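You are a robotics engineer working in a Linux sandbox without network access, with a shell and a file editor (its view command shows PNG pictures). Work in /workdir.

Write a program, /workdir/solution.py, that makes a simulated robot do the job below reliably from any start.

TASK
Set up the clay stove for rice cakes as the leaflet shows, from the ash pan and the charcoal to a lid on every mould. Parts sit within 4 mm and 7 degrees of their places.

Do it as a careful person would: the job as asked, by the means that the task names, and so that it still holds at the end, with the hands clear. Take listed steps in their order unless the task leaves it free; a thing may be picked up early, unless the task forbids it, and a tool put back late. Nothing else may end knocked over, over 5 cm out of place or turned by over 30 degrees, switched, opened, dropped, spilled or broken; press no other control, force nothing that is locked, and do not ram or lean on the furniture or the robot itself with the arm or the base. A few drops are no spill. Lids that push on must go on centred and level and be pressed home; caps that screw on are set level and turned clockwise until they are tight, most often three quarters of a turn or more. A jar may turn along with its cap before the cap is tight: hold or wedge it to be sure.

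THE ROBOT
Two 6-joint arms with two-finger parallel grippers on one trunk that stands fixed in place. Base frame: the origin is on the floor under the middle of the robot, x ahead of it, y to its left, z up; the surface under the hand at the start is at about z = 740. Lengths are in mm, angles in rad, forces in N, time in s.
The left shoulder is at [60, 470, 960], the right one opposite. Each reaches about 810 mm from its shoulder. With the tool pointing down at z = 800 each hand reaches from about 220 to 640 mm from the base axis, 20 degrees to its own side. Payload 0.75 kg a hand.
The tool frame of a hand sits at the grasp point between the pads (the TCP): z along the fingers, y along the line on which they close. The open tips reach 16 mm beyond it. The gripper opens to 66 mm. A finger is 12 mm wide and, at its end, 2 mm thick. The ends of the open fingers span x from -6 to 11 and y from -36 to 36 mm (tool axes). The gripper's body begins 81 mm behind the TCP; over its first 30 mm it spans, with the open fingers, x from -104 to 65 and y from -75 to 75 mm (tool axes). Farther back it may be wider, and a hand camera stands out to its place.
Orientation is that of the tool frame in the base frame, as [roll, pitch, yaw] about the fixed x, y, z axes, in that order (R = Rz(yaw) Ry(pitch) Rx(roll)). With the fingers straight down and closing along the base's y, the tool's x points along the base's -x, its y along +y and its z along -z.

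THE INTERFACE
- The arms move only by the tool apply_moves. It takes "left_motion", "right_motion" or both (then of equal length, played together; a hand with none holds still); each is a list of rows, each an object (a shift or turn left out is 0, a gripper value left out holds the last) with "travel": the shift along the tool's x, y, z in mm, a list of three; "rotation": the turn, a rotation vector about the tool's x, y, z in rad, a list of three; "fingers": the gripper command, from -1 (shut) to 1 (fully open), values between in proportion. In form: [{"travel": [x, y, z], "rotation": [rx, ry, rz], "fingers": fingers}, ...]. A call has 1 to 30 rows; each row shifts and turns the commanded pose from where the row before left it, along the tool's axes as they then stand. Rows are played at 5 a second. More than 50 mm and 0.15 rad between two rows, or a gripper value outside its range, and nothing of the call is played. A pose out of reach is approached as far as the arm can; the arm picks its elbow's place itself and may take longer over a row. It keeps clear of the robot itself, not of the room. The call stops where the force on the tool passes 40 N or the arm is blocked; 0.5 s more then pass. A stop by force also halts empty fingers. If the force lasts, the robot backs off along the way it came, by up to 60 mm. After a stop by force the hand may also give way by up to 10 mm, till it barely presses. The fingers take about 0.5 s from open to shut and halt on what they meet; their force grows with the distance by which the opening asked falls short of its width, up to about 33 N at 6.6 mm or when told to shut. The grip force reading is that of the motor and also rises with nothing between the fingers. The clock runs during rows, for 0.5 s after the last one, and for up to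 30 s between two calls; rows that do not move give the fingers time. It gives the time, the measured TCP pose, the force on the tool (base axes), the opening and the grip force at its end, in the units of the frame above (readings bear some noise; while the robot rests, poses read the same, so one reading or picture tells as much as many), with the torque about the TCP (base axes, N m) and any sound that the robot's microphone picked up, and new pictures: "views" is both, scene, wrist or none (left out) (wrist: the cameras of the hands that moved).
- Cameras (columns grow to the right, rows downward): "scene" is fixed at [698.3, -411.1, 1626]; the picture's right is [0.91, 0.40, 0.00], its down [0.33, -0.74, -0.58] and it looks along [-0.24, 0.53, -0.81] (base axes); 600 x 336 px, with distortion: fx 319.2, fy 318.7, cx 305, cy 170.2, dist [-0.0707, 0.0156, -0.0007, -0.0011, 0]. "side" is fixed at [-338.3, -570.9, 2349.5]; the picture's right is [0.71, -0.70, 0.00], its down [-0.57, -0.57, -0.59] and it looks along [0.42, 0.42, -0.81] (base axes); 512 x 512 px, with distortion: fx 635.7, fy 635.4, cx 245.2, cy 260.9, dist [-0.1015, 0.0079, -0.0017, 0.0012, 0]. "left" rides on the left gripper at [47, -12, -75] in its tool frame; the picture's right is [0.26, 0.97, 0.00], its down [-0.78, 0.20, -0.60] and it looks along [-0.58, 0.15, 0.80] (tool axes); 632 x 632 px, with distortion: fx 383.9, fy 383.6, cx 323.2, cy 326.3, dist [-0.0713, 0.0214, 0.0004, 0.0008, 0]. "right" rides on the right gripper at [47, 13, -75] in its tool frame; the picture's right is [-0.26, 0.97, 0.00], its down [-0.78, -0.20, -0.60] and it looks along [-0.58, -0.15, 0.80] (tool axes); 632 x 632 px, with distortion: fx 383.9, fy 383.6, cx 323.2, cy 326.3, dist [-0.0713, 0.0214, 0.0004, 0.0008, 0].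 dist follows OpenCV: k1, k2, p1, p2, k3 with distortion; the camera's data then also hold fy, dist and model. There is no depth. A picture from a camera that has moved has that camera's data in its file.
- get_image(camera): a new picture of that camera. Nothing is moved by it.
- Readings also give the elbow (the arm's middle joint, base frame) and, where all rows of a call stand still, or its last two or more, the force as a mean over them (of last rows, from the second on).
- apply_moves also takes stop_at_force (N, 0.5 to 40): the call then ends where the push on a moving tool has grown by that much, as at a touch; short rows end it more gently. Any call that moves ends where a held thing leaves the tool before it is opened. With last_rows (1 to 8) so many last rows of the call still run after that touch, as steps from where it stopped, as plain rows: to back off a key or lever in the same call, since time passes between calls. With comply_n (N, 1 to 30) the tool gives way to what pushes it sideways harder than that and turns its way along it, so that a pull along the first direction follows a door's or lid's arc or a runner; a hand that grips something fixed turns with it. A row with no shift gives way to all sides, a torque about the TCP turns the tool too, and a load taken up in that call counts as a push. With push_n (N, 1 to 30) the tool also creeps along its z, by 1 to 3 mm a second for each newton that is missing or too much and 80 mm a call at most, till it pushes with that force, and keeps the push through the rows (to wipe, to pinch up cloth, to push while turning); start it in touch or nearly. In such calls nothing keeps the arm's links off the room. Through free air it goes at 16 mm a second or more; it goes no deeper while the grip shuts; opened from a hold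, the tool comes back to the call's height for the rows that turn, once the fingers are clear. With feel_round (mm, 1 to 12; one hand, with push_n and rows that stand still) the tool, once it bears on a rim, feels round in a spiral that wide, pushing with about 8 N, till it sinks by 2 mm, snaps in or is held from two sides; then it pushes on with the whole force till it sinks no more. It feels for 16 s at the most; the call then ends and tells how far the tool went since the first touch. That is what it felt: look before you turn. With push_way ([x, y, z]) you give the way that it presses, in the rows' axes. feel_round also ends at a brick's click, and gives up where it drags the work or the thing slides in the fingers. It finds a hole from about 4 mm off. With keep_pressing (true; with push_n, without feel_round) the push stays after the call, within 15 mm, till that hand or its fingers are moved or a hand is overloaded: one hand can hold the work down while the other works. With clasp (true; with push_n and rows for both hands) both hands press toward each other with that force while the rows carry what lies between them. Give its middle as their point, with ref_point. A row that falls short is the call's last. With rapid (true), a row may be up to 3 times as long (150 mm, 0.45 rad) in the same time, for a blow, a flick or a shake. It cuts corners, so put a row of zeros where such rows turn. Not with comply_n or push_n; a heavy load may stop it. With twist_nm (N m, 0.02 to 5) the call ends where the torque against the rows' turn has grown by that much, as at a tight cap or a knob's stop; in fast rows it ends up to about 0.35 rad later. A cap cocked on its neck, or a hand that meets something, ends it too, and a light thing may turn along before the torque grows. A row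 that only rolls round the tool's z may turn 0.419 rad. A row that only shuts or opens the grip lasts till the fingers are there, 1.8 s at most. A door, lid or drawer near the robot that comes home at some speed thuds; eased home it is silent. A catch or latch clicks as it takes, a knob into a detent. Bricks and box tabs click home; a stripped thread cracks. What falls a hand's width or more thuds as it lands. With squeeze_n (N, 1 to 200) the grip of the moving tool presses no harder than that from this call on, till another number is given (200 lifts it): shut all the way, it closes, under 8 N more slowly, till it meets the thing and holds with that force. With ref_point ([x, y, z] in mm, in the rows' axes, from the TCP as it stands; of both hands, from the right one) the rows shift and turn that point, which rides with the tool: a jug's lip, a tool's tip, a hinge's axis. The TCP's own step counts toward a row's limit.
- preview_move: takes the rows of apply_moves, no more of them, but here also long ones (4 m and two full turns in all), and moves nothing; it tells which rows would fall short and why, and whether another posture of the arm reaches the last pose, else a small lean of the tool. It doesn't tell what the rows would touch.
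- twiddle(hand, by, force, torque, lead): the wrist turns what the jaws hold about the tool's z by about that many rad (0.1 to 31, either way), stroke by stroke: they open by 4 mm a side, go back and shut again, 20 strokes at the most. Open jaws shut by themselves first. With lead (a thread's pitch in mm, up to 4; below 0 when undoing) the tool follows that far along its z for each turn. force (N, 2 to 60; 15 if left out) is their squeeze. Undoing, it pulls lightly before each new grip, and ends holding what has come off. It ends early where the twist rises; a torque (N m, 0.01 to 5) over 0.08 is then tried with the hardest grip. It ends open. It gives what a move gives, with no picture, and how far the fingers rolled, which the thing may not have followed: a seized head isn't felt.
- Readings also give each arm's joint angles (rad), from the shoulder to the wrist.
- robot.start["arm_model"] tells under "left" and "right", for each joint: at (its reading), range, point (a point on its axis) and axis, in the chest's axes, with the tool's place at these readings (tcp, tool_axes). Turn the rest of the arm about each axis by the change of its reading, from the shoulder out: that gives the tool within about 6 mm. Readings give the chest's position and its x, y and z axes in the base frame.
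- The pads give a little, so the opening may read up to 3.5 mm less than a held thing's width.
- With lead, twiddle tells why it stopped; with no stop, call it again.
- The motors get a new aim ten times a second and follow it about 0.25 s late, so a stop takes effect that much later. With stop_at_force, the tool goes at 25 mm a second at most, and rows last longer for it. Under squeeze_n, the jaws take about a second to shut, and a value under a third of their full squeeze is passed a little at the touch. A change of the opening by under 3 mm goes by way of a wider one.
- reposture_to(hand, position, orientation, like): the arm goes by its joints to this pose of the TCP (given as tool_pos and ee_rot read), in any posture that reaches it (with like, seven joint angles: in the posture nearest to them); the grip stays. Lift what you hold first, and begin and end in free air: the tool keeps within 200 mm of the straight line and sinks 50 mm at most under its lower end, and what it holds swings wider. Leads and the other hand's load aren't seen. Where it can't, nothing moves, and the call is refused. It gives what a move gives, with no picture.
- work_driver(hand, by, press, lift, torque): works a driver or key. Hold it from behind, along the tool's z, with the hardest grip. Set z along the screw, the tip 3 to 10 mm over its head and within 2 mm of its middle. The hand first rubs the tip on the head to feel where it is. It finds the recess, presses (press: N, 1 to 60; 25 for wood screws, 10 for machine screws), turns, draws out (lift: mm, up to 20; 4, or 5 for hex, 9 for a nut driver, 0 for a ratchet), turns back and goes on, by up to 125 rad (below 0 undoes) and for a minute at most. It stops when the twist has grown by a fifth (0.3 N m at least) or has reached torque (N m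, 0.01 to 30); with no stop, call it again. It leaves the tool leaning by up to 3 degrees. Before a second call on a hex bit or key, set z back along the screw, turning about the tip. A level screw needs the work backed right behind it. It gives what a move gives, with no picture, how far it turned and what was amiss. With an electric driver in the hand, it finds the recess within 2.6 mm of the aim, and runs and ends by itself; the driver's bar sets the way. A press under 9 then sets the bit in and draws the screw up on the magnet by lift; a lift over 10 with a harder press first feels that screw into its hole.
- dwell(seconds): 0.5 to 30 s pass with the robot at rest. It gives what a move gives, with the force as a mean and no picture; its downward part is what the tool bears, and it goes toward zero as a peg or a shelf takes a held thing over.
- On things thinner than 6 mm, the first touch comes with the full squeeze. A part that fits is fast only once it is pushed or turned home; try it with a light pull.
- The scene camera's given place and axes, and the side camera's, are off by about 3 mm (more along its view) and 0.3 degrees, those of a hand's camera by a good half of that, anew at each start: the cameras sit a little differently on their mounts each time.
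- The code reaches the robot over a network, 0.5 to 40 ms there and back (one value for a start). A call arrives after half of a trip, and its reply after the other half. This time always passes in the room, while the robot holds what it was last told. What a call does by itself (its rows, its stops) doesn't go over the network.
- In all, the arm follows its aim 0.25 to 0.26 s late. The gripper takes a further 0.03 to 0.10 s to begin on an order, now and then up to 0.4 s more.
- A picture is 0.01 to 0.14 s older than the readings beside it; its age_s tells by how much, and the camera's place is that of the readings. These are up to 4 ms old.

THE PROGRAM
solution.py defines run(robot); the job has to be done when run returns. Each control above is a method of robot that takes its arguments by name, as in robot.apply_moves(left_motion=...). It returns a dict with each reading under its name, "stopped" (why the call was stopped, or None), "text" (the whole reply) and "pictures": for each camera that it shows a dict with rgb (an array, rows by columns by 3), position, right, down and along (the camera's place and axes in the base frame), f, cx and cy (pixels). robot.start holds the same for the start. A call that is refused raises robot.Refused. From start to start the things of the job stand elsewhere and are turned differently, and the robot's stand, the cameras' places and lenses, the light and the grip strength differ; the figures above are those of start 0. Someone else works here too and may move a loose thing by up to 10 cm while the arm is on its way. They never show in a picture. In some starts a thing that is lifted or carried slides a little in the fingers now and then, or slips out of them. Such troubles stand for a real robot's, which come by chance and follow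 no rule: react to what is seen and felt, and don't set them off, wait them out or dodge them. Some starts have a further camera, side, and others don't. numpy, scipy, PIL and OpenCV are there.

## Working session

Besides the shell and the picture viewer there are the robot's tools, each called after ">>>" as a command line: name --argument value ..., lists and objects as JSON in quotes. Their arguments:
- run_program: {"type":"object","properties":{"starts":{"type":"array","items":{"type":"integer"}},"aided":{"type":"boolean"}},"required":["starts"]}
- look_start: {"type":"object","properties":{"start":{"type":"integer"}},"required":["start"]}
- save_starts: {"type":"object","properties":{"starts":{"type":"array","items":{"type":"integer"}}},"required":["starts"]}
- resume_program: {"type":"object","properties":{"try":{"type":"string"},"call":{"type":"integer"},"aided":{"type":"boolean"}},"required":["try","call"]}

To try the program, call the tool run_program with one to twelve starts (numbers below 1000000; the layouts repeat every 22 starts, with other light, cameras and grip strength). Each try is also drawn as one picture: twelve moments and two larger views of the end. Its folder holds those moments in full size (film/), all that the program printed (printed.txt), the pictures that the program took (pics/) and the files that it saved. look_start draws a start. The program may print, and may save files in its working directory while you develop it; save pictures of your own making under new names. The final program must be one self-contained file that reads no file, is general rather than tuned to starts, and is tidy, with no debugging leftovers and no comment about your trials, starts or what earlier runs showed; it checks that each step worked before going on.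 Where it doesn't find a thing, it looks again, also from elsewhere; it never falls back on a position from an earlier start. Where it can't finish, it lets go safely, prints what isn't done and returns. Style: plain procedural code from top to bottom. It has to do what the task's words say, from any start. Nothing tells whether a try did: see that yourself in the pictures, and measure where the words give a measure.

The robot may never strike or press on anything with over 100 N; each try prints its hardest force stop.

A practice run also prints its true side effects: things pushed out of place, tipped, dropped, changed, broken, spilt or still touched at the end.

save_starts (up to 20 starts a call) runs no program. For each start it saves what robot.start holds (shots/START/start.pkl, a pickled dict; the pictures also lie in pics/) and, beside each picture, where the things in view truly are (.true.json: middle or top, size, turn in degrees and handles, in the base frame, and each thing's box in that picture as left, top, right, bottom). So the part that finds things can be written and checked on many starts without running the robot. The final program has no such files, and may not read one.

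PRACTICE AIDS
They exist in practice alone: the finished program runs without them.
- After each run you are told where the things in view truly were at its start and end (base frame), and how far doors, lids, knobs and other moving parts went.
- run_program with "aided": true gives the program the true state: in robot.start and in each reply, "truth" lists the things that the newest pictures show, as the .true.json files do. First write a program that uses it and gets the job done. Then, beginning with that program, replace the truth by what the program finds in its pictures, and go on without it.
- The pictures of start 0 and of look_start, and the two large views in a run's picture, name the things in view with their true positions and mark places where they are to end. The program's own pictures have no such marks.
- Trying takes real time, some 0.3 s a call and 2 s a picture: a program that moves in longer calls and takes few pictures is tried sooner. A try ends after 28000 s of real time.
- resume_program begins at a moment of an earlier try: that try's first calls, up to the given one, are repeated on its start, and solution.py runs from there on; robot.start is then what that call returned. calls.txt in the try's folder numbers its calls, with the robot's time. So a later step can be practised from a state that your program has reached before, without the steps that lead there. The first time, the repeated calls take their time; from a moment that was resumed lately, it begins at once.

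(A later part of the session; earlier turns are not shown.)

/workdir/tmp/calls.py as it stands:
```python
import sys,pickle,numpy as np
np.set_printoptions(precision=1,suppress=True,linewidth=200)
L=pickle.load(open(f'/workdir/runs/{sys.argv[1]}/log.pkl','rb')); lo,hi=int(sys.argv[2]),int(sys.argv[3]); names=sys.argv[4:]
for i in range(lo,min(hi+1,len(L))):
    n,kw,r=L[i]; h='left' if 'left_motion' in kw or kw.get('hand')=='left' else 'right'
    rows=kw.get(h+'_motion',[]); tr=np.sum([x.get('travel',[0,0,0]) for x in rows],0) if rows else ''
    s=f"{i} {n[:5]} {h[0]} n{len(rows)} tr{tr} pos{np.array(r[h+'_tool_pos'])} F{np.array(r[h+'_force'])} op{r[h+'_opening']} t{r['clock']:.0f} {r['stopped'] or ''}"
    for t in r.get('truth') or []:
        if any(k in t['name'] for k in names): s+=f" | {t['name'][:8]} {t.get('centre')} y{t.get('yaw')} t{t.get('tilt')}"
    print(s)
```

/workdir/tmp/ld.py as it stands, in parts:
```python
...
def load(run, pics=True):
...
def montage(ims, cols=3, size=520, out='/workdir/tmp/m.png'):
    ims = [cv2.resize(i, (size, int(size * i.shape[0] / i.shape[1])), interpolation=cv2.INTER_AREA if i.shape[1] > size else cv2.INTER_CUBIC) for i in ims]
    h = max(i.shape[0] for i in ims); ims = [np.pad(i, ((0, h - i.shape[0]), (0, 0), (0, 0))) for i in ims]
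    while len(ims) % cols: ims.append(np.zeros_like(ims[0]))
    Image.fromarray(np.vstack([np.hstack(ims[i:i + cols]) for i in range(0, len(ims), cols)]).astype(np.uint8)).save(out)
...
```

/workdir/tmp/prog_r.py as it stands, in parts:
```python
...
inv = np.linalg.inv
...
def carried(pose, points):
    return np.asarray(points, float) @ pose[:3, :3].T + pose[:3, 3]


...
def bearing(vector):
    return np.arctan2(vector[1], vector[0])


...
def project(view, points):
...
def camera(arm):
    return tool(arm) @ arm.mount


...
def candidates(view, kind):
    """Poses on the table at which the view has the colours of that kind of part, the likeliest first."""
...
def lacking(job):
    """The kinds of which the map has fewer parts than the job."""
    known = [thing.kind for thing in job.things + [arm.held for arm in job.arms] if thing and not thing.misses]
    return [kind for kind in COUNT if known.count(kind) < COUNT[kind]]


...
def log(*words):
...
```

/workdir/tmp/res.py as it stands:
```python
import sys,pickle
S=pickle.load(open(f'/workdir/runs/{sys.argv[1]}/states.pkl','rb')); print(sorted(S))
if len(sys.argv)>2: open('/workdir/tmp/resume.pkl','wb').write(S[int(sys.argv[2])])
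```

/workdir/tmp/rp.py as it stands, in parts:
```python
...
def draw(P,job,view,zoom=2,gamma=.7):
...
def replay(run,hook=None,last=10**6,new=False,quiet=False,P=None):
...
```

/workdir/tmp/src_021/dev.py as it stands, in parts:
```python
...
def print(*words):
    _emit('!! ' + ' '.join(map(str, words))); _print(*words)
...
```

```bash
cd /workdir && python tmp/calls.py 023_start96 58 92 pan stove plate | cut -c1-290
```

```text
58 apply l n3 tr[ 0.2 -1.2 23. ] pos[292.9 521.6 766.9] F[1.9 0.1 4.3] op35.9 t130  | clay sto [464.0, 388.0, 800.0] y-166.0 t0 | ash pan [261.0, 509.0, 756.0] y10.0 t0 | mould pl [520.0, 751.0, 745.0] y-107.0 t0
59 apply l n1 tr[0 0 0] pos[292.1 521.4 766. ] F[1.  1.8 6.1] op2.4 t131  | clay sto [464.0, 388.0, 800.0] y-166.0 t0 | ash pan [260.0, 508.0, 756.0] y10.0 t0 | mould pl [520.0, 751.0, 745.0] y-107.0 t0
60 apply l n5 tr[  1.7   9.  -42.4] pos[292.1 523.  800.4] F[ -0.2  -1.6 -10. ] op2.4 t132  | clay sto [464.0, 388.0, 800.0] y-166.0 t0 | ash pan [260.0, 509.0, 790.0] y10.0 t0 | mould pl [520.0, 751.0, 745.0] y-107.0 t0
61 apply l n30 tr[ -61.7   31.3 -104.9] pos[302.2 527.4 912.5] F[6.4 2.2 0.3] op0.3 t136 stopped in row 9 (left hand): the held thing left the tool; the commanded pose is now the measured one | clay sto [464.0, 388.0, 800.0] y-166.0 t0 | ash pan [328.0, 520.0, 756.0] y6.0 t0 | mould pl [52
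62 apply r n1 tr[0 0 0] pos[ 300.4 -492.3 1041.8] F[-0.4 -0.6  0.6] op65.9 t136  | clay sto [464.0, 388.0, 800.0] y-166.0 t0 | ash pan [328.0, 520.0, 756.0] y6.0 t0 | mould pl [520.0, 751.0, 745.0] y-107.0 t0
63 apply l n4 tr[  1.1   5.4 -53.3] pos[300.3 527.1 959.9] F[ 0.9  0.1 -6.1] op0.3 t138  | clay sto [464.0, 388.0, 800.0] y-166.0 t0 | ash pan [328.0, 520.0, 756.0] y6.0 t0 | mould pl [520.0, 751.0, 745.0] y-107.0 t0
64 repos l n0 tr pos[300.3 527.  960.2] F[-0.9 -1.4 -1.9] op0.3 t138  | clay sto [464.0, 388.0, 800.0] y-166.0 t0 | ash pan [328.0, 520.0, 756.0] y6.0 t0 | mould pl [520.0, 751.0, 745.0] y-107.0 t0
65 apply l n16 tr[ 54.4  45.9 164.5] pos[287.5 604.1 803.6] F[ 2.3 -0.2  4.2] op0.3 t142  | clay sto [464.0, 388.0, 800.0] y-166.0 t0 | ash pan [328.0, 520.0, 756.0] y6.0 t0 | mould pl [520.0, 751.0, 745.0] y-107.0 t0
66 apply l n5 tr[-1.8 -2.9 36.2] pos[289.7 603.2 767.7] F[-0.1  1.1  4.3] op0.3 t144  | clay sto [464.0, 388.0, 800.0] y-166.0 t0 | ash pan [328.0, 520.0, 756.0] y6.0 t0 | mould pl [520.0, 751.0, 745.0] y-107.0 t0
67 apply l n1 tr[0 0 0] pos[290.9 603.5 767.5] F[1.3 1.4 3.9] op15.0 t145  | clay sto [464.0, 388.0, 800.0] y-166.0 t0 | ash pan [330.0, 513.0, 756.0] y8.0 t0 | mould pl [520.0, 751.0, 745.0] y-107.0 t0
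68 apply l n2 tr[ -4.9   3.6 -23.5] pos[289.3 602.6 781.9] F[ 1.   0.8 -7.4] op15.0 t146  | clay sto [464.0, 388.0, 800.0] y-166.0 t0 | ash pan [330.0, 513.0, 756.0] y8.0 t0 | mould pl [520.0, 751.0, 745.0] y-107.0 t0
69 apply l n6 tr[  -1.6    5.1 -114.1] pos[284.8 603.4 894.9] F[ 0.5  0.6 -6.9] op65.7 t148  | clay sto [464.0, 388.0, 800.0] y-166.0 t0 | ash pan [330.0, 513.0, 756.0] y8.0 t0 | mould pl [520.0, 751.0, 745.0] y-107.0 t0
70 apply l n7 tr[ 29.  -43.9 -60.8] pos[261.4 554.1 953.9] F[ 1.2  1.5 -6. ] op65.7 t151  | clay sto [464.0, 388.0, 800.0] y-166.0 t0 | ash pan [330.0, 513.0, 756.0] y8.0 t0 | mould pl [520.0, 751.0, 745.0] y-107.0 t0
71 apply l n16 tr[ 25.7 -52.4  61.5] pos[299.6 507.4 896.1] F[0.2 0.2 4.3] op65.7 t157  | clay sto [464.0, 388.0, 800.0] y-166.0 t0 | ash pan [330.0, 513.0, 756.0] y8.0 t0 | mould pl [520.0, 751.0, 745.0] y-107.0 t0
72 apply l n5 tr[ 3.8  4.4 80.1] pos[298.1 514.5 816. ] F[ 1.6 -0.5  4.4] op65.7 t158  | clay sto [464.0, 388.0, 800.0] y-166.0 t0 | ash pan [330.0, 513.0, 756.0] y8.0 t0 | mould pl [520.0, 751.0, 745.0] y-107.0 t0
73 apply l n2 tr[ 2.2  1.9 27.2] pos[296.9 515.9 789.5] F[1.5 0.3 4.7] op35.5 t159  | clay sto [464.0, 388.0, 800.0] y-166.0 t0 | ash pan [330.0, 513.0, 756.0] y8.0 t0 | mould pl [520.0, 751.0, 745.0] y-107.0 t0
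74 apply l n3 tr[ 1.6  1.  22.4] pos[297.4 517.6 766.3] F[ 3.1 -2.   4.2] op35.5 t161  | clay sto [464.0, 388.0, 800.0] y-166.0 t0 | ash pan [330.0, 513.0, 756.0] y8.0 t0 | mould pl [520.0, 751.0, 745.0] y-107.0 t0
75 apply l n1 tr[0 0 0] pos[297.  517.9 765.8] F[0.  0.8 4.6] op2.4 t162  | clay sto [464.0, 388.0, 800.0] y-166.0 t0 | ash pan [330.0, 513.0, 756.0] y8.0 t0 | mould pl [520.0, 751.0, 745.0] y-107.0 t0
76 apply l n2 tr[ -4.4  -1.9 -10. ] pos[295.3 520.5 769.6] F[ 6.5 -0.1 -8.5] op2.4 t163  | clay sto [464.0, 388.0, 800.0] y-166.0 t0 | ash pan [329.0, 516.0, 760.0] y9.0 t0 | mould pl [520.0, 751.0, 745.0] y-107.0 t0
77 apply l n5 tr[ -3.9  -9.  -37.2] pos[295.3 521.  806.1] F[-1.3  0.7 -8.7] op2.4 t164  | clay sto [464.0, 388.0, 800.0] y-166.0 t0 | ash pan [329.0, 515.0, 796.0] y8.0 t0 | mould pl [520.0, 751.0, 745.0] y-107.0 t0
78 apply l n30 tr[ -39.1    0.1 -111.5] pos[326.4 539.6 925.4] F[-6.  -2.5 -2.8] op2.4 t172  | clay sto [464.0, 388.0, 800.0] y-166.0 t0 | ash pan [294.0, 546.0, 912.0] y-177.0 t20 | mould pl [520.0, 751.0, 745.0] y-107.0 t0
79 apply l n7 tr[ 10.   -4.7 127.5] pos[326.8 538.4 800.5] F[ 1.5 -0.1  3.4] op2.4 t173  | clay sto [464.0, 388.0, 800.0] y-166.0 t0 | ash pan [295.0, 548.0, 787.0] y179.0 t21 | mould pl [520.0, 751.0, 745.0] y-107.0 t0
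80 apply l n5 tr[-6.   1.4 33.5] pos[335.  540.7 781.1] F[ 0.6 -0.5  4.3] op2.4 t175 stopped in row 5 (left hand): the force on the tool passed its limit at 54 N (the readings are from after the stop); the commanded pose is now the measured one | clay sto [464.0, 388.0, 800.0] y-166.0 t0 |
81 apply r n1 tr[0 0 0] pos[ 300.3 -492.3 1042. ] F[ 0.8  0.3 -0.3] op65.9 t176  | clay sto [464.0, 388.0, 800.0] y-166.0 t0 | ash pan [301.0, 558.0, 768.0] y179.0 t5 | mould pl [520.0, 751.0, 745.0] y-107.0 t0
82 apply l n3 tr[-5.2  6.7 11.4] pos[344.2 544.  786.9] F[1.7 2.1 6. ] op2.4 t177 stopped in row 3 (left hand): the force on the tool passed its limit at 61 N (the readings are from after the stop); the commanded pose is now the measured one | clay sto [464.0, 388.0, 800.0] y-166.0 t0 | as
83 apply r n1 tr[0 0 0] pos[ 300.3 -492.3 1042. ] F[ 0.7 -0.1 -0.1] op65.9 t178  | clay sto [464.0, 388.0, 800.0] y-166.0 t0 | ash pan [310.0, 565.0, 774.0] y175.0 t4 | mould pl [520.0, 751.0, 745.0] y-107.0 t0
84 apply l n3 tr[-4.5  6.  17.1] pos[352.2 544.7 788.6] F[1.8 0.1 8.1] op2.4 t179 stopped in row 3 (left hand): the force on the tool passed its limit at 51 N (the readings are from after the stop); the commanded pose is now the measured one | clay sto [464.0, 388.0, 800.0] y-166.0 t0 | as
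85 apply r n1 tr[0 0 0] pos[ 300.3 -492.3 1042.1] F[ 0.8 -0.2  0. ] op65.9 t180  | clay sto [464.0, 388.0, 800.0] y-166.0 t0 | ash pan [320.0, 567.0, 776.0] y172.0 t4 | mould pl [520.0, 751.0, 745.0] y-107.0 t0
86 apply l n3 tr[-3.6  5.3 18.7] pos[360.6 544.8 790.7] F[1.2 0.9 9.5] op2.4 t181 stopped in row 3 (left hand): the force on the tool passed its limit at 55 N (the readings are from after the stop); the commanded pose is now the measured one | clay sto [464.0, 388.0, 800.0] y-166.0 t0 | as
87 apply r n1 tr[0 0 0] pos[ 300.3 -492.3 1042.1] F[-0.1  0.   0. ] op65.9 t182  | clay sto [464.0, 388.0, 800.0] y-166.0 t0 | ash pan [329.0, 570.0, 778.0] y169.0 t4 | mould pl [520.0, 751.0, 745.0] y-107.0 t0
88 apply l n3 tr[-2.2  4.7 20.9] pos[367.2 544.1 791.5] F[ 1.5 -1.1  8.8] op2.4 t183 stopped in row 3 (left hand): the force on the tool passed its limit at 50 N (the readings are from after the stop); the commanded pose is now the measured one | clay sto [464.0, 388.0, 800.0] y-166.0 t0 |
89 apply r n1 tr[0 0 0] pos[ 300.3 -492.3 1042.1] F[-0.5  0.1  0. ] op65.9 t184  | clay sto [464.0, 388.0, 800.0] y-166.0 t0 | ash pan [337.0, 571.0, 779.0] y165.0 t4 | mould pl [520.0, 751.0, 745.0] y-107.0 t0
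90 apply l n4 tr[-1.6  4.6 21.7] pos[375.9 543.5 793. ] F[ 2.3 -0.3  9.3] op2.4 t185 stopped in row 4 (left hand): the force on the tool passed its limit at 52 N (the readings are from after the stop); the commanded pose is now the measured one | clay sto [464.0, 388.0, 800.0] y-166.0 t0 |
91 apply r n1 tr[0 0 0] pos[ 300.3 -492.3 1042.1] F[-0.2 -0.6 -0.1] op65.9 t186  | clay sto [464.0, 388.0, 800.0] y-166.0 t0 | ash pan [348.0, 572.0, 780.0] y162.0 t4 | mould pl [520.0, 751.0, 745.0] y-107.0 t0
92 apply l n4 tr[-2.   4.6 22.8] pos[382.7 542.2 793. ] F[ 2.2 -1.6  8.4] op2.4 t187 stopped in row 4 (left hand): the force on the tool passed its limit at 50 N (the readings are from after the stop); the commanded pose is now the measured one | clay sto [464.0, 388.0, 800.0] y-166.0 t0 |
```

```bash
cd /workdir && python - <<'E'
import pickle
for r in ('022_start82','023_start95','023_start99'):
    L=pickle.load(open(f'runs/{r}/log.pkl','rb'))
    for i,(n,kw,d) in enumerate(L):
        if d.get('stopped') and 'force' in d['stopped']: print(r,i,d['stopped'][:90],d['left_tool_pos'],d['left_force'],d['left_opening'])
E
grep -h 'drag' runs/022_start82/dev.txt runs/023_start9[59]/dev.txt | cut -c1-150; sed -n 1,200p runs/023_start94/dev.txt | cut -c1-170 | head -60
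```

```text
022_start82 51 stopped in row 2 (left hand): the force on the tool passed its limit at 40 N (the readings [550.7, 229.6, 867.5] [16.3, -8.2, 5.7] 13.5
023_start95 43 stopped in row 7 (left hand): the force on the tool passed its limit at 40 N (the readings [553.4, 187.7, 868.8] [-9.6, 3.9, -0.8] 12.5
023_start99 47 stopped in row 2 (left hand): the force on the tool passed its limit at 40 N (the readings [496.8, 50.4, 870.6] [13.3, -17.4, 7.3] 13.8
27 drag -28.0 turned -22.3 shift [-33.  27.] planned [-27.  24.] from home [-33.  28.] goal [-0.  1.]
36 drag -33.0 turned -25.2 shift [ 30. -30.] planned [ 18. -39.] from home [-3. -2.] goal [-0.  1.]
45 drag -33.0 turned -29.4 shift [-40.  23.] planned [-37.  22.] from home [-43.  22.] goal [-0.  1.]
56 drag 0.0 turned -0.5 shift [ 41. -20.] planned [ 46. -22.] from home [-2.  2.] goal [-0.  1.]
20 drag -28.0 turned -25.1 shift [-12.  33.] planned [-10.  35.] from home [-12.  31.] goal [-0. -2.]
29 drag -23.0 turned -15.6 shift [ 25. -15.] planned [ 12. -27.] from home [12. 16.] goal [-0. -2.]
38 drag -28.0 turned -24.4 shift [-35.  16.] planned [-33.  15.] from home [-23.  32.] goal [-0. -2.]
48 drag 0.0 turned 3.6 shift [ 19. -23.] planned [ 25. -37.] from home [-4.  9.] goal [-0. -2.]
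21 drag -31.0 turned -24.1 shift [-28.  35.] planned [-23.  34.] from home [-28.  36.] goal [1. 1.]
31 drag -30.0 turned -22.4 shift [ 33. -23.] planned [ 17. -36.] from home [ 6. 12.] goal [1. 1.]
41 drag -38.0 turned -33.7 shift [-46.  26.] planned [-42.  25.] from home [-41.  38.] goal [1. 1.]
52 drag 0.0 turned 8.4 shift [ 27. -39.] planned [ 44. -40.] from home [-13.  -1.] goal [1. 1.]
72 door 0 0.05
72 turn wanted [55.  0.] now 70.0 door 90
84 drag 0.0 turned -1.0 shift [-1. 42.] planned [ 0. 42.] from home [-0. 44.] goal [ 1. 40.]
84 turn wanted [63.  0.] now 78.0 door 89
85 take L t0 [] plate [479 602 740] S0.92 clock 361
86 take L t0 [] plate [479 602 740] S0.90 clock 362
91   hold L t2 [ 0.2  0.  -3.2  1.5 -0.9 -0.7] S0.96 op 19.5 []
92   hold L t3 [-0.6  2.3 -5.4  4.7 -1.6 -2.5] S0.96 op 19.4 []
97 take L t0 [st84] pan [260 443 740] S0.98 clock 383
98 take L t1 [st93] pan [260 443 740] S0.94 clock 384
102   hold L t0 [-0.2 -0.7  0.6 -0.3  0.1 -0.2] S0.94 op 2.2 []
104   hold L t1 [-0.  -2.  -0.1 -7.4 -1.2 -1.3] S0.85 op 2.2 []
108 turn wanted [30.  0.] now 45.0 door 88
109 rehearse L t26 [st87]
110 take L t28 [st84] pan [463 505 740] S1.00 clock 412
111 take L t28 [st96] pan [463 506 740] S0.91 clock 414
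117   hold L t28 [-0.1 -2.1  1.  -0.7 -0.   0.5] S0.97 op 13.2 [st100]
118   hold L t27 [-0.2 -2.   1.2 -0.5  0.   0.6] S1.00 op 13.2 [st62]
120   hold L t26 [ 1.8 -1.6  0.9 -0.5 -0.2 -1.1] S0.88 op 13.2 [st84]
121   nose [127.1   3.3  -3.7]
122   hold L t26 [ 1.8 -1.7  0.9 -0.5 -0.3 -1.1] S0.72 op 13.2 [st90]
122   nose [120.2   2.9  -1.8]
123   hold L t27 [ 1.9 -1.7  0.9 -0.6 -0.5 -1.2] S0.76 op 13.2 [st90]
123   nose [119.7   2.6  -1.5]
124   in [0 0 0 0] [106.7   0.5   1.3] [9.8, 4.4, -6.3]
125   in [0 0 0 0] [89.3 -0.4  2.8] [-10.6, -2.7, 1.5]
126   home [-0.1  0.6 -0. ] [8.0, 5.4, -6.4]
129   sits pan [-2.2 -1.1  1.1] astray 9.1 lean 0.2 turn 0.1 L t29 [st77 pa88] S0.89
130 take L t0 [] basket [273 728 740] S0.84 clock 444
131 take L t0 [] basket [273 728 740] S0.77 clock 445
135   hold L t0 [-1.5 -0.2 -0.7 -0.2 -1.1 -0.4] S0.92 op 16.9 []
136   hold L t1 [-2.1 -0.2 -1.7 -0.2  0.2 -0.4] S0.98 op 16.9 []
137   hold L t0 [-2.1 -0.2 -1.7 -0.2  0.1 -0.4] S0.98 op 16.9 []
137 !! the stove is not where it was seen
140   hold L t1 [-1.5 -0.1 -0.9 -0.1 -1.1 -0.4] S0.92 op 16.9 [st93]
145 take L t0 [st91 pa93] basket [283 399 740] S0.67 clock 470
146 take L t0 [st94 pa100] basket [283 399 740] S0.73 clock 472
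150   hold L t0 [-0.3  0.5 -0.4  0.8 -1.1  0.3] S0.90 op 17.4 [st91]
151   hold L t2 [-0.9  0.3 -1.3  0.5  0.1  0.3] S0.98 op 17.4 [st100]
152   hold L t1 [-0.9  0.3 -1.4  0.5  0.2  0.3] S0.98 op 17.4 [st100]
159   down [-0.6  1.5  1.5] tips 238.9
163   down [0.2 1.7 1.3] tips 238.9
167   down [0.2 1.5 0. ] tips 238.9
170   sits basket [ 1.2 -1.7 -0.1] astray 2.1 lean 0.3 turn 0.0 L t0 [st86 ba97] S0.97
171 take L t0 [] plate [475 701 740] S0.88 clock 502
172 take L t1 [] plate [475 701 740] S0.82 clock 503
176   hold L t1 [-0.1  0.2  0.7  0.3 -0.6 -1. ] S0.96 op 19.7 []
177   hold L t1 [-0.5  2.1 -5.9  3.5 -2.3 -2.2] S0.95 op 19.0 [ba93]
178   hold L t4 [-0.5  2.2 -6.1  3.6 -2.4 -2.3] S0.95 op 19.0 [ba88]
185   down [ 1.4 -0.3  1.1] tips 500.0
189   down [ 1.1 -0.2 -0.8] tips 500.0
193   down [-1.1  0.6 -0.5] tips 500.0
196   sits plate [ 1.1 -0.2 -0.3] astray 1.1 lean 0.2 turn 0.3 L t4 [st98 pl97] S0.97
197 take L t0 [] mould [270 177 740] S1.00 clock 540
201   hold L t0 [-0.  -0.1  1.  -0.1 -1.4 -0.2] S0.93 op 56.8 []
202   hold L t2 [-0.1 -0.   0.8  0.3 -0.6 -0.2] S1.00 op 56.8 [st96 pl98]
203   hold L t1 [-0.1 -0.   0.8  0.2 -0.5 -0.2] S1.00 op 56.8 [st96 pl98]
210   down [ 0.  -0.2  1.4] tips 1.8
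213   sits mould [0.3 0.  0.3] astray 0.8 lean 0.2 turn 0.0 L t1 [st100 pl98 mo100] S1.00
214 take L t0 [] mould [257  20 740] S1.00 clock 568
```

```bash
cd /workdir/tmp && cat rp.py; python res.py 023_start94; ls ../runs/023_start94/pics | head -30 | tr '\n' ' '
```

```text
# replays a run's log through its own solution.py (or the current sources with -n), drawing overlays for the given calls
import sys; sys.path.insert(0,'/workdir/tmp')
from ld import *
import traceback, types
np.set_printoptions(precision=2,suppress=True,linewidth=190)
class Done(BaseException): pass
def program(run=None):
    src=open(f'/workdir/runs/{run}/solution.py').read().split('# ---- development only')[0] if run else ''.join(open(f).read() for f in sorted(glob.glob('/workdir/src/p[0-9]*.py'))+['/workdir/src/devlog.py'])
    path='/workdir/tmp/prog_r.py'; open(path,'w').write(src); P=types.ModuleType('P'); exec(compile(src,path,'exec'),P.__dict__); return P
def draw(P,job,view,zoom=2,gamma=.7):
    im=np.clip(view.rgb,0,255); im=(255*(im/255)**gamma); im[view.free==0]=im[view.free==0]*.85+[0,0,25]; im=cv2.resize(im.astype(np.uint8),None,fx=zoom,fy=zoom,interpolation=cv2.INTER_CUBIC)
    def pts(px,cols):
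        for p,c in zip(np.clip(px,-1000,2000),cols): cv2.circle(im,(int((p[0]*zoom+(zoom-1)/2)*16),int((p[1]*zoom+(zoom-1)/2)*16)),26,c,-1,cv2.LINE_AA,4)
    a=view.arm
    for t in job.things+([a.held] if a.held else []):
        if t.seen is view: pts(P.project(view,P.carried(t.found.pose,t.found.edges[:,:3])),[(0,255,0) if o else (255,0,255) for o in t.found.on_edge])
        elif t is a.held: e=P.EDGES[t.kind]; pts(P.project(view,P.carried(P.inv(a.mount)@a.grasp,e[:,:3])),[(255,255,0)]*len(e))
        else:
            e,_=P.visible_edges(job,view,t,P.place(t))
            if len(e): pts(P.project(view,P.carried(P.inv(P.camera(a))@P.place(t),e[:,:3])),[(0,200,255)]*len(e))
    return im[::-1,::-1].copy()
class Replay:
    class Refused(Exception): pass
    def __init__(s,log,last): s.log=log; s.start=log[0][2]; s.i=0; s.last=last
    def __getattr__(s,name):
        def call(**kw):
            s.i+=1
            if s.i>=len(s.log) or s.i>s.last: raise Done()
            if s.log[s.i][0]!=name: print('call',s.i,'differs',name,s.log[s.i][0]); raise Done()
            return s.log[s.i][2]
        return call
def unpickle(b):
    import io
    class U(pickle.Unpickler):
        def persistent_load(s,p): return None
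    return U(io.BytesIO(b)).load()
def replay(run,hook=None,last=10**6,new=False,quiet=False,P=None):
    P=P or program(None if new else run); R=Replay(load(run),10**6); R.pic=0; look=P.look
    def hooked(job,arm,*a,**k):
        v=look(job,arm,*a,**k); R.job=job
        R.pic=R.i
        if hook: hook(P,R.pic,job,v)
        if R.pic>=last: raise Done()
        return v
    P.look=hooked
    P._emit=(lambda *w:None) if quiet else (lambda *w:print(R.i,*w))
    try:
        if R.start['clock']>1:
            job=unpickle(pickle.load(open(f'/workdir/runs/{run}/states.pkl','rb'))[0]); job.robot=R; P.note(job,R.start); P.set_up(job)
        else: P.run(R)
    except Done: pass
    except Exception: print(''.join(traceback.format_exc().splitlines(True)[-4:]))
    return P,R
if __name__=='__main__':
    want=[int(a) for a in sys.argv[2:] if a.isdigit()]; ims=[]; crop=[a for a in sys.argv if a.startswith('crop=')]
    def hook(P,i,job,v):
        if i in want:
            im=draw(P,job,v)
            if crop: x,y,z=[2*int(a) for a in crop[0][5:].split(',')]; im=cv2.resize(im[y:y+z,x:x+z],(1264,1264),interpolation=cv2.INTER_CUBIC)
            cv2.putText(im,str(i),(20,60),0,2,(255,255,0),4); ims.append(im)
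            print(i,'tilt',round(np.arccos(-P.tool(v.arm)[2,2])/P.DEG,1),np.round(P.tool(v.arm)[:3,3]),[(t.kind,round(float(t.found.support),2)) for t in job.things+([v.arm.held] if v.arm.held else []) if t.seen is v])
    replay(sys.argv[1],hook,max(want,default=10**6),'-n' in sys.argv,'-v' not in sys.argv)
    if ims: montage(ims,cols=1 if len(ims)==1 else 2 if len(ims)<=4 else 3,size=1100 if len(ims)==1 else 750 if len(ims)<=4 else 520)
[72, 108, 129, 144, 170, 196, 213, 225, 233, 237, 250, 263, 285, 297, 320, 331, 345, 359, 370, 390, 405, 421, 436, 454, 477, 490, 518, 531]
000_left.json 000_left.png 000_right.json 000_right.png 000_scene.json 000_scene.png 000_side.json 000_side.png 005_left.json 005_left.png 006_left.json 006_left.png 008_left.json 008_left.png 012_right.json 012_right.png 013_right.json 013_right.png 015_right.json 015_right.png 016_right.json 016_right.png 018_right.json 018_right.png 021_left.json 021_left.png 023_left.json 023_left.png 024_left.json 024_left.png 
```

```bash
cd /workdir/tmp && cat > t91.py <<'E'
import sys
from rp import *
def hook(P,i,job,v): print(i,P.lacking(job),[t.kind[:2] for t in job.things if t.seen is v])
replay(sys.argv[1],hook,int(sys.argv[2]),quiet=True)
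E
python t91.py 023_start94 26; python rp.py 023_start94 5 6 136 137
```

```text
4 ['stove', 'pan', 'mould', 'lid'] ['pl', 'ba']
5 ['pan', 'mould', 'lid'] ['pl', 'st', 'li']
6 ['pan', 'mould', 'lid'] ['st', 'li', 'mo', 'mo', 'li', 'li', 'li']
8 ['pan', 'lid'] ['st', 'mo', 'mo', 'li', 'li', 'mo', 'mo', 'mo', 'mo', 'mo', 'li', 'li']
9 ['pan'] ['li', 'li', 'mo', 'mo', 'mo', 'li', 'li']
10 ['pan'] ['mo', 'mo', 'mo', 'li', 'li']
11 ['pan'] ['st', 'mo', 'li', 'li', 'li', 'mo', 'mo', 'mo', 'mo', 'li', 'li']
12 ['pan'] ['mo', 'li']
14 ['pan'] ['st', 'li']
15 ['pan'] ['pl', 'st']
16 ['pan'] ['pl', 'ba']
17 ['pan'] ['pl', 'ba', 'st']
18 ['pan'] ['pl', 'st', 'mo', 'li', 'li', 'mo']
19 ['pan'] ['pl', 'st', 'li', 'mo', 'mo', 'li', 'li', 'mo', 'li']
21 ['pan'] ['st', 'mo', 'mo', 'li', 'li', 'li', 'mo', 'mo', 'mo', 'mo', 'mo', 'li', 'li', 'li']
22 ['pan'] ['mo', 'mo', 'mo', 'mo', 'mo', 'li', 'li', 'li']
23 ['pan'] ['st', 'li', 'li', 'mo', 'mo', 'mo', 'mo', 'li']
24 ['pan'] ['st', 'mo', 'mo', 'li', 'li', 'li', 'mo', 'mo', 'mo', 'mo', 'li', 'li']
25 ['pan'] ['mo', 'li']
27 ['pan'] ['pl', 'st', 'li', 'mo', 'li']
5 tilt 8.3 [ 458.  360. 1053.] [('plate', 0.98), ('stove', 0.77), ('lid', 1.0)]
6 tilt 15.3 [ 359.  141. 1055.] [('stove', 0.99), ('lid', 1.0), ('mould', 1.0), ('mould', 1.0), ('lid', 1.0), ('lid', 1.0), ('lid', 1.0)]
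136 tilt 1.1 [459. 293. 879.] [('basket', 0.98)]
137 tilt 0.4 [458. 295. 856.] [('basket', 0.98)]
```

View /workdir/tmp/m.png

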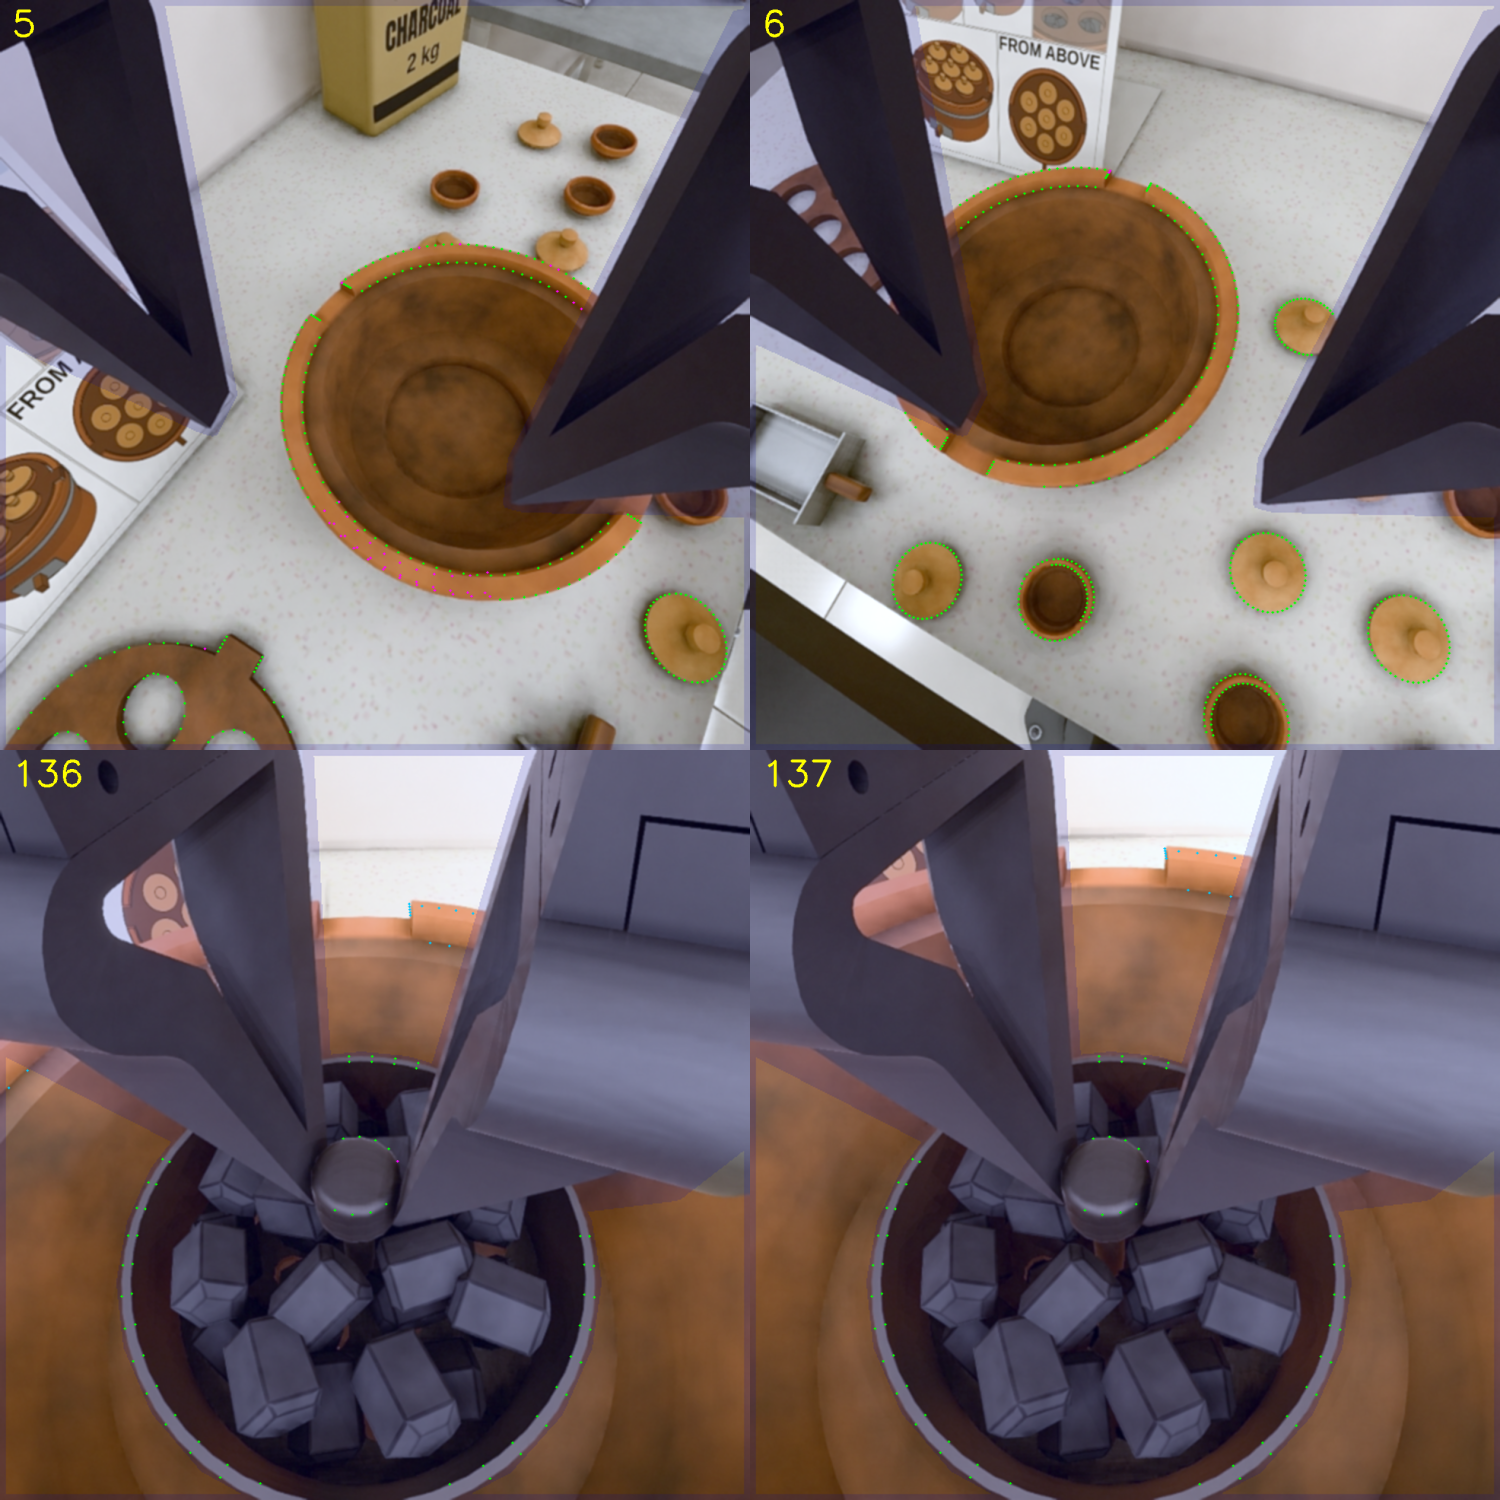

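```bash
cd /workdir/tmp && cat > t92.py <<'E'
import sys
from rp import *
ims=[]
def hook(P,i,job,v):
    if 'pan' in P.lacking(job) or not getattr(hook,'done',0):
        hook.done='pan' not in P.lacking(job)
        c=P.candidates(v,'pan'); p=P.carried(P.inv(P.camera(v.arm)),np.array([260,439,756.])); px=P.project(v,p)
        inside=p[2]>0 and (px>0).all() and (px<632).all()
        if inside or c:
            print(i,v.arm.name,'white',v.arm.white,'px',px.round(),[(np.round(x[:2,3]).tolist(),round(P.bearing(x[:3,0])/P.DEG)) for x in c],hook.done)
            if inside: im=draw(P,job,v); cv2.putText(im,str(i),(20,60),0,2,(255,255,0),4); ims.append(im)
replay(sys.argv[1],hook,72,quiet=True)
montage(ims[:5]+ims[-1:],cols=3,size=520)
E
python t92.py 023_start94
```

```text
4 left white [174.69 162.04 140.79] px [230.  29.] [([263.0, 443.0], 10), ([183.0, 654.0], -10), ([861.0, 750.0], -30)] False
5 left white [168.55 154.22 131.96] px [154. -92.] [([324.0, 361.0], -100), ([663.0, 428.0], 180), ([644.0, 524.0], 30)] False
6 left white [171.08 157.06 135.29] px [593. 240.] [([266.0, 435.0], 0), ([176.0, 230.0], -10), ([183.0, 342.0], -160)] False
8 right white [207.12 190.17 164.26] px [417. 525.] [([285.0, 316.0], -160), ([196.0, -148.0], 180), ([170.0, 245.0], -10)] False
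9 right white [183.46 168.33 145.55] px [1336. -119.] [([330.0, -34.0], 140), ([720.0, -286.0], 170), ([304.0, -171.0], -160)] False
10 right white [194.29 179.09 155.06] px [1195.   18.] [([397.0, -33.0], -160), ([730.0, -167.0], 0), ([762.0, -23.0], -10)] False
11 right white [193.41 177.39 153.42] px [765. 293.] [([797.0, 442.0], -60), ([301.0, -186.0], -10), ([314.0, -26.0], 130)] False
12 right white [162.36 149.18 129.31] px [  34975. -182291.] [([672.0, -740.0], 50), ([775.0, -801.0], -110), ([448.0, -279.0], 130)] False
14 left white [178.73 163.19 139.16] px [ 678. -836.] [([666.0, 466.0], 130), ([538.0, 130.0], 10), ([525.0, 34.0], 150)] False
15 left white [189.42 175.11 152.11] px [ 211. -273.] [([765.0, 639.0], 180), ([784.0, 754.0], -20), ([765.0, 533.0], 180)] False
16 left white [196.49 182.63 159.09] px [ 487. -568.] [([429.0, 1238.0], -120), ([336.0, 1231.0], 130), ([442.0, 713.0], -40)] False
17 left white [186.72 172.88 150.39] px [357.  58.] [([765.0, 695.0], 130), ([839.0, 782.0], -30), ([244.0, 660.0], 110)] False
18 left white [179.89 164.93 141.06] px [ 404. -227.] [([736.0, 351.0], -100), ([672.0, 351.0], 100), ([442.0, 443.0], 120)] False
19 left white [169.45 154.91 132.54] px [522. 397.] [([196.0, 221.0], 160), ([644.0, 454.0], 160), ([804.0, 525.0], -20)] False
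21 right white [198.7  182.83 158.47] px [227. 537.] [([301.0, -55.0], -50), ([202.0, 236.0], 160), ([308.0, -189.0], -10)] False
22 right white [172.86 159.1  137.75] px [925. 425.] [([320.0, -196.0], 90), ([426.0, -141.0], -40), ([512.0, 28.0], -30)] False
23 right white [181.29 167.04 144.47] px [762. 398.] [([512.0, -155.0], -130), ([410.0, -120.0], 90), ([724.0, -258.0], 170)] False
24 right white [196.17 179.39 154.69] px [582. 467.] [([330.0, 299.0], 20), ([730.0, 414.0], 130), ([324.0, -136.0], 170)] False
25 right white [148.5  139.3  125.04] px [ 6380. -5760.] [([775.0, -797.0], -120), ([679.0, -730.0], 50), ([388.0, -749.0], 70)] False
27 left white [172.85 158.09 134.91] px [811. -97.] [([532.0, -25.0], -120), ([471.0, 58.0], 10), ([765.0, 410.0], 180)] False
28 left white [167.64 154.91 133.74] px [ 500. -144.] [([765.0, 785.0], -10), ([756.0, 670.0], 180), ([701.0, 600.0], 110)] False
29 left white [199.39 185.72 161.63] px [ 679. -125.] [([192.0, 628.0], -40), ([477.0, 717.0], 60), ([362.0, 650.0], 120)] False
30 left white [164.87 152.74 132.28] px [121. 130.] [([263.0, 439.0], 0), ([794.0, 638.0], 30), ([832.0, 529.0], -170)] False
31 left white [167.99 154.29 132.33] px [ 69. 143.] [([522.0, -30.0], -50), ([439.0, -30.0], 50), ([727.0, 453.0], -110)] False
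32 left white [156.45 143.87 123.91] px [573.  47.] [([295.0, 333.0], -150), ([288.0, 435.0], -20), ([183.0, 45.0], -20)] False
34 right white [179.32 164.59 142.08] px [621. 452.] [([314.0, -20.0], -110), ([205.0, 21.0], 70), ([548.0, -49.0], 130)] False
35 right white [203.82 187.47 163.84] px [ 1614. -1554.] [([189.0, -357.0], -150), ([720.0, -277.0], 170), ([314.0, -306.0], -130)] False
36 right white [202.02 186.13 161.08] px [ 2159. -1588.] [([720.0, -283.0], 170), ([733.0, -165.0], 0), ([484.0, -290.0], 160)] False
37 right white [176.49 161.2  139.08] px [907. -53.] [([324.0, -134.0], 170), ([340.0, 163.0], 170), ([320.0, -19.0], 130)] False
38 right white [179.09 164.94 143.13] px [ -8766. -20837.] [([663.0, -733.0], 50), ([311.0, -208.0], 100), ([448.0, -714.0], 0)] False
40 left white [165.8  151.97 129.54] px [ -13. -692.] [([752.0, 460.0], -120), ([656.0, 460.0], 120), ([733.0, 348.0], -100)] False
41 left white [193.64 179.45 155.62] px [-14. -45.] [([762.0, 619.0], 180), ([765.0, 517.0], 180), ([650.0, 658.0], 120)] False
42 left white [182.63 169.87 147.58] px [ -39. -668.] [([378.0, 720.0], 20), ([279.0, 1040.0], -110)] False
43 left white [179.55 166.62 145.01] px [231.  33.] [([260.0, 443.0], 10), ([176.0, 654.0], -10), ([794.0, 663.0], 20)] False
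44 left white [179.55 164.59 141.02] px [141. -89.] [([324.0, 363.0], -100), ([660.0, 437.0], 180), ([759.0, 449.0], -80)] False
45 left white [180.4  165.35 142.3 ] px [603. 231.] [([176.0, 251.0], -10), ([196.0, 331.0], 20), ([320.0, 328.0], 150)] False
47 right white [187.53 172.17 148.62] px [434. 529.] [([285.0, 319.0], -160), ([304.0, -23.0], -150), ([199.0, -139.0], 180)] False
48 right white [181.68 167.01 144.96] px [1372. -118.] [([330.0, -34.0], 140), ([720.0, -283.0], 170), ([301.0, -155.0], -160)] False
49 right white [193.36 178.16 154.21] px [1207.   21.] [([397.0, -32.0], -160), ([730.0, -163.0], 0), ([762.0, -22.0], -10)] False
50 right white [153.46 140.44 121.38] px [756. 296.] [([794.0, 444.0], -60), ([324.0, -135.0], 170), ([317.0, -295.0], -120)] False
51 right white [170.1  156.26 135.33] px [  34979. -182275.] [([669.0, -732.0], 50), ([772.0, -818.0], -130), ([480.0, -290.0], 160)] False
53 left white [184.67 168.71 144.19] px [ 681. -850.] [([663.0, 467.0], 130), ([522.0, 28.0], 150), ([535.0, 131.0], 20)] False
54 left white [181.01 167.67 145.29] px [ 208. -332.] [([762.0, 647.0], 180), ([781.0, 765.0], -20), ([762.0, 541.0], 180)] False
55 left white [199.71 185.68 161.63] px [ 496. -559.] [([439.0, 712.0], -40), ([429.0, 1234.0], -120), ([336.0, 1228.0], 130)] False
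56 left white [192.83 178.97 155.61] px [359.  53.] [([762.0, 696.0], 130), ([829.0, 789.0], -20), ([240.0, 657.0], 110)] False
57 left white [177.17 162.22 138.78] px [ 403. -241.] [([743.0, 350.0], -100), ([663.0, 350.0], 100), ([413.0, 452.0], 170)] False
58 left white [185.41 169.32 144.53] px [520. 395.] [([199.0, 222.0], 160), ([644.0, 459.0], 160), ([804.0, 526.0], -20)] False
60 right white [185.94 170.72 147.85] px [222. 543.] [([202.0, 237.0], 160), ([557.0, -121.0], 0), ([308.0, -185.0], -10)] False
61 right white [163.16 149.98 129.64] px [924. 423.] [([320.0, -194.0], 90), ([426.0, -146.0], -40), ([519.0, 20.0], -40)] False
62 right white [180.27 165.8  143.43] px [757. 399.] [([522.0, -136.0], -110), ([410.0, -117.0], 90), ([724.0, -251.0], 170)] False
63 right white [175.44 160.34 137.89] px [576. 461.] [([727.0, 412.0], 130), ([333.0, 303.0], 20), ([317.0, -20.0], 130)] False
64 right white [144.51 136.01 121.97] px [ 5832. -5101.] [([778.0, -796.0], -120), ([679.0, -729.0], 50), ([391.0, -742.0], 60)] False
66 left white [175.12 160.35 136.89] px [ 819. -106.] [([746.0, 410.0], 160), ([532.0, -22.0], -120), ([471.0, 61.0], 10)] False
67 left white [186.51 172.43 148.99] px [ 508. -162.] [([752.0, 670.0], 180), ([762.0, 785.0], -10), ([704.0, 590.0], 120)] False
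68 left white [186.2  173.11 150.71] px [ 667. -109.] [([196.0, 628.0], -40), ([378.0, 650.0], 0), ([477.0, 718.0], 60)] False
69 left white [182.3  169.04 146.33] px [122. 128.] [([266.0, 442.0], 0), ([794.0, 641.0], 30), ([832.0, 532.0], -170)] False
70 left white [176.55 162.1  139.14] px [ 75. 143.] [([269.0, 451.0], 10), ([327.0, 406.0], -80), ([522.0, -29.0], -50)] True
```

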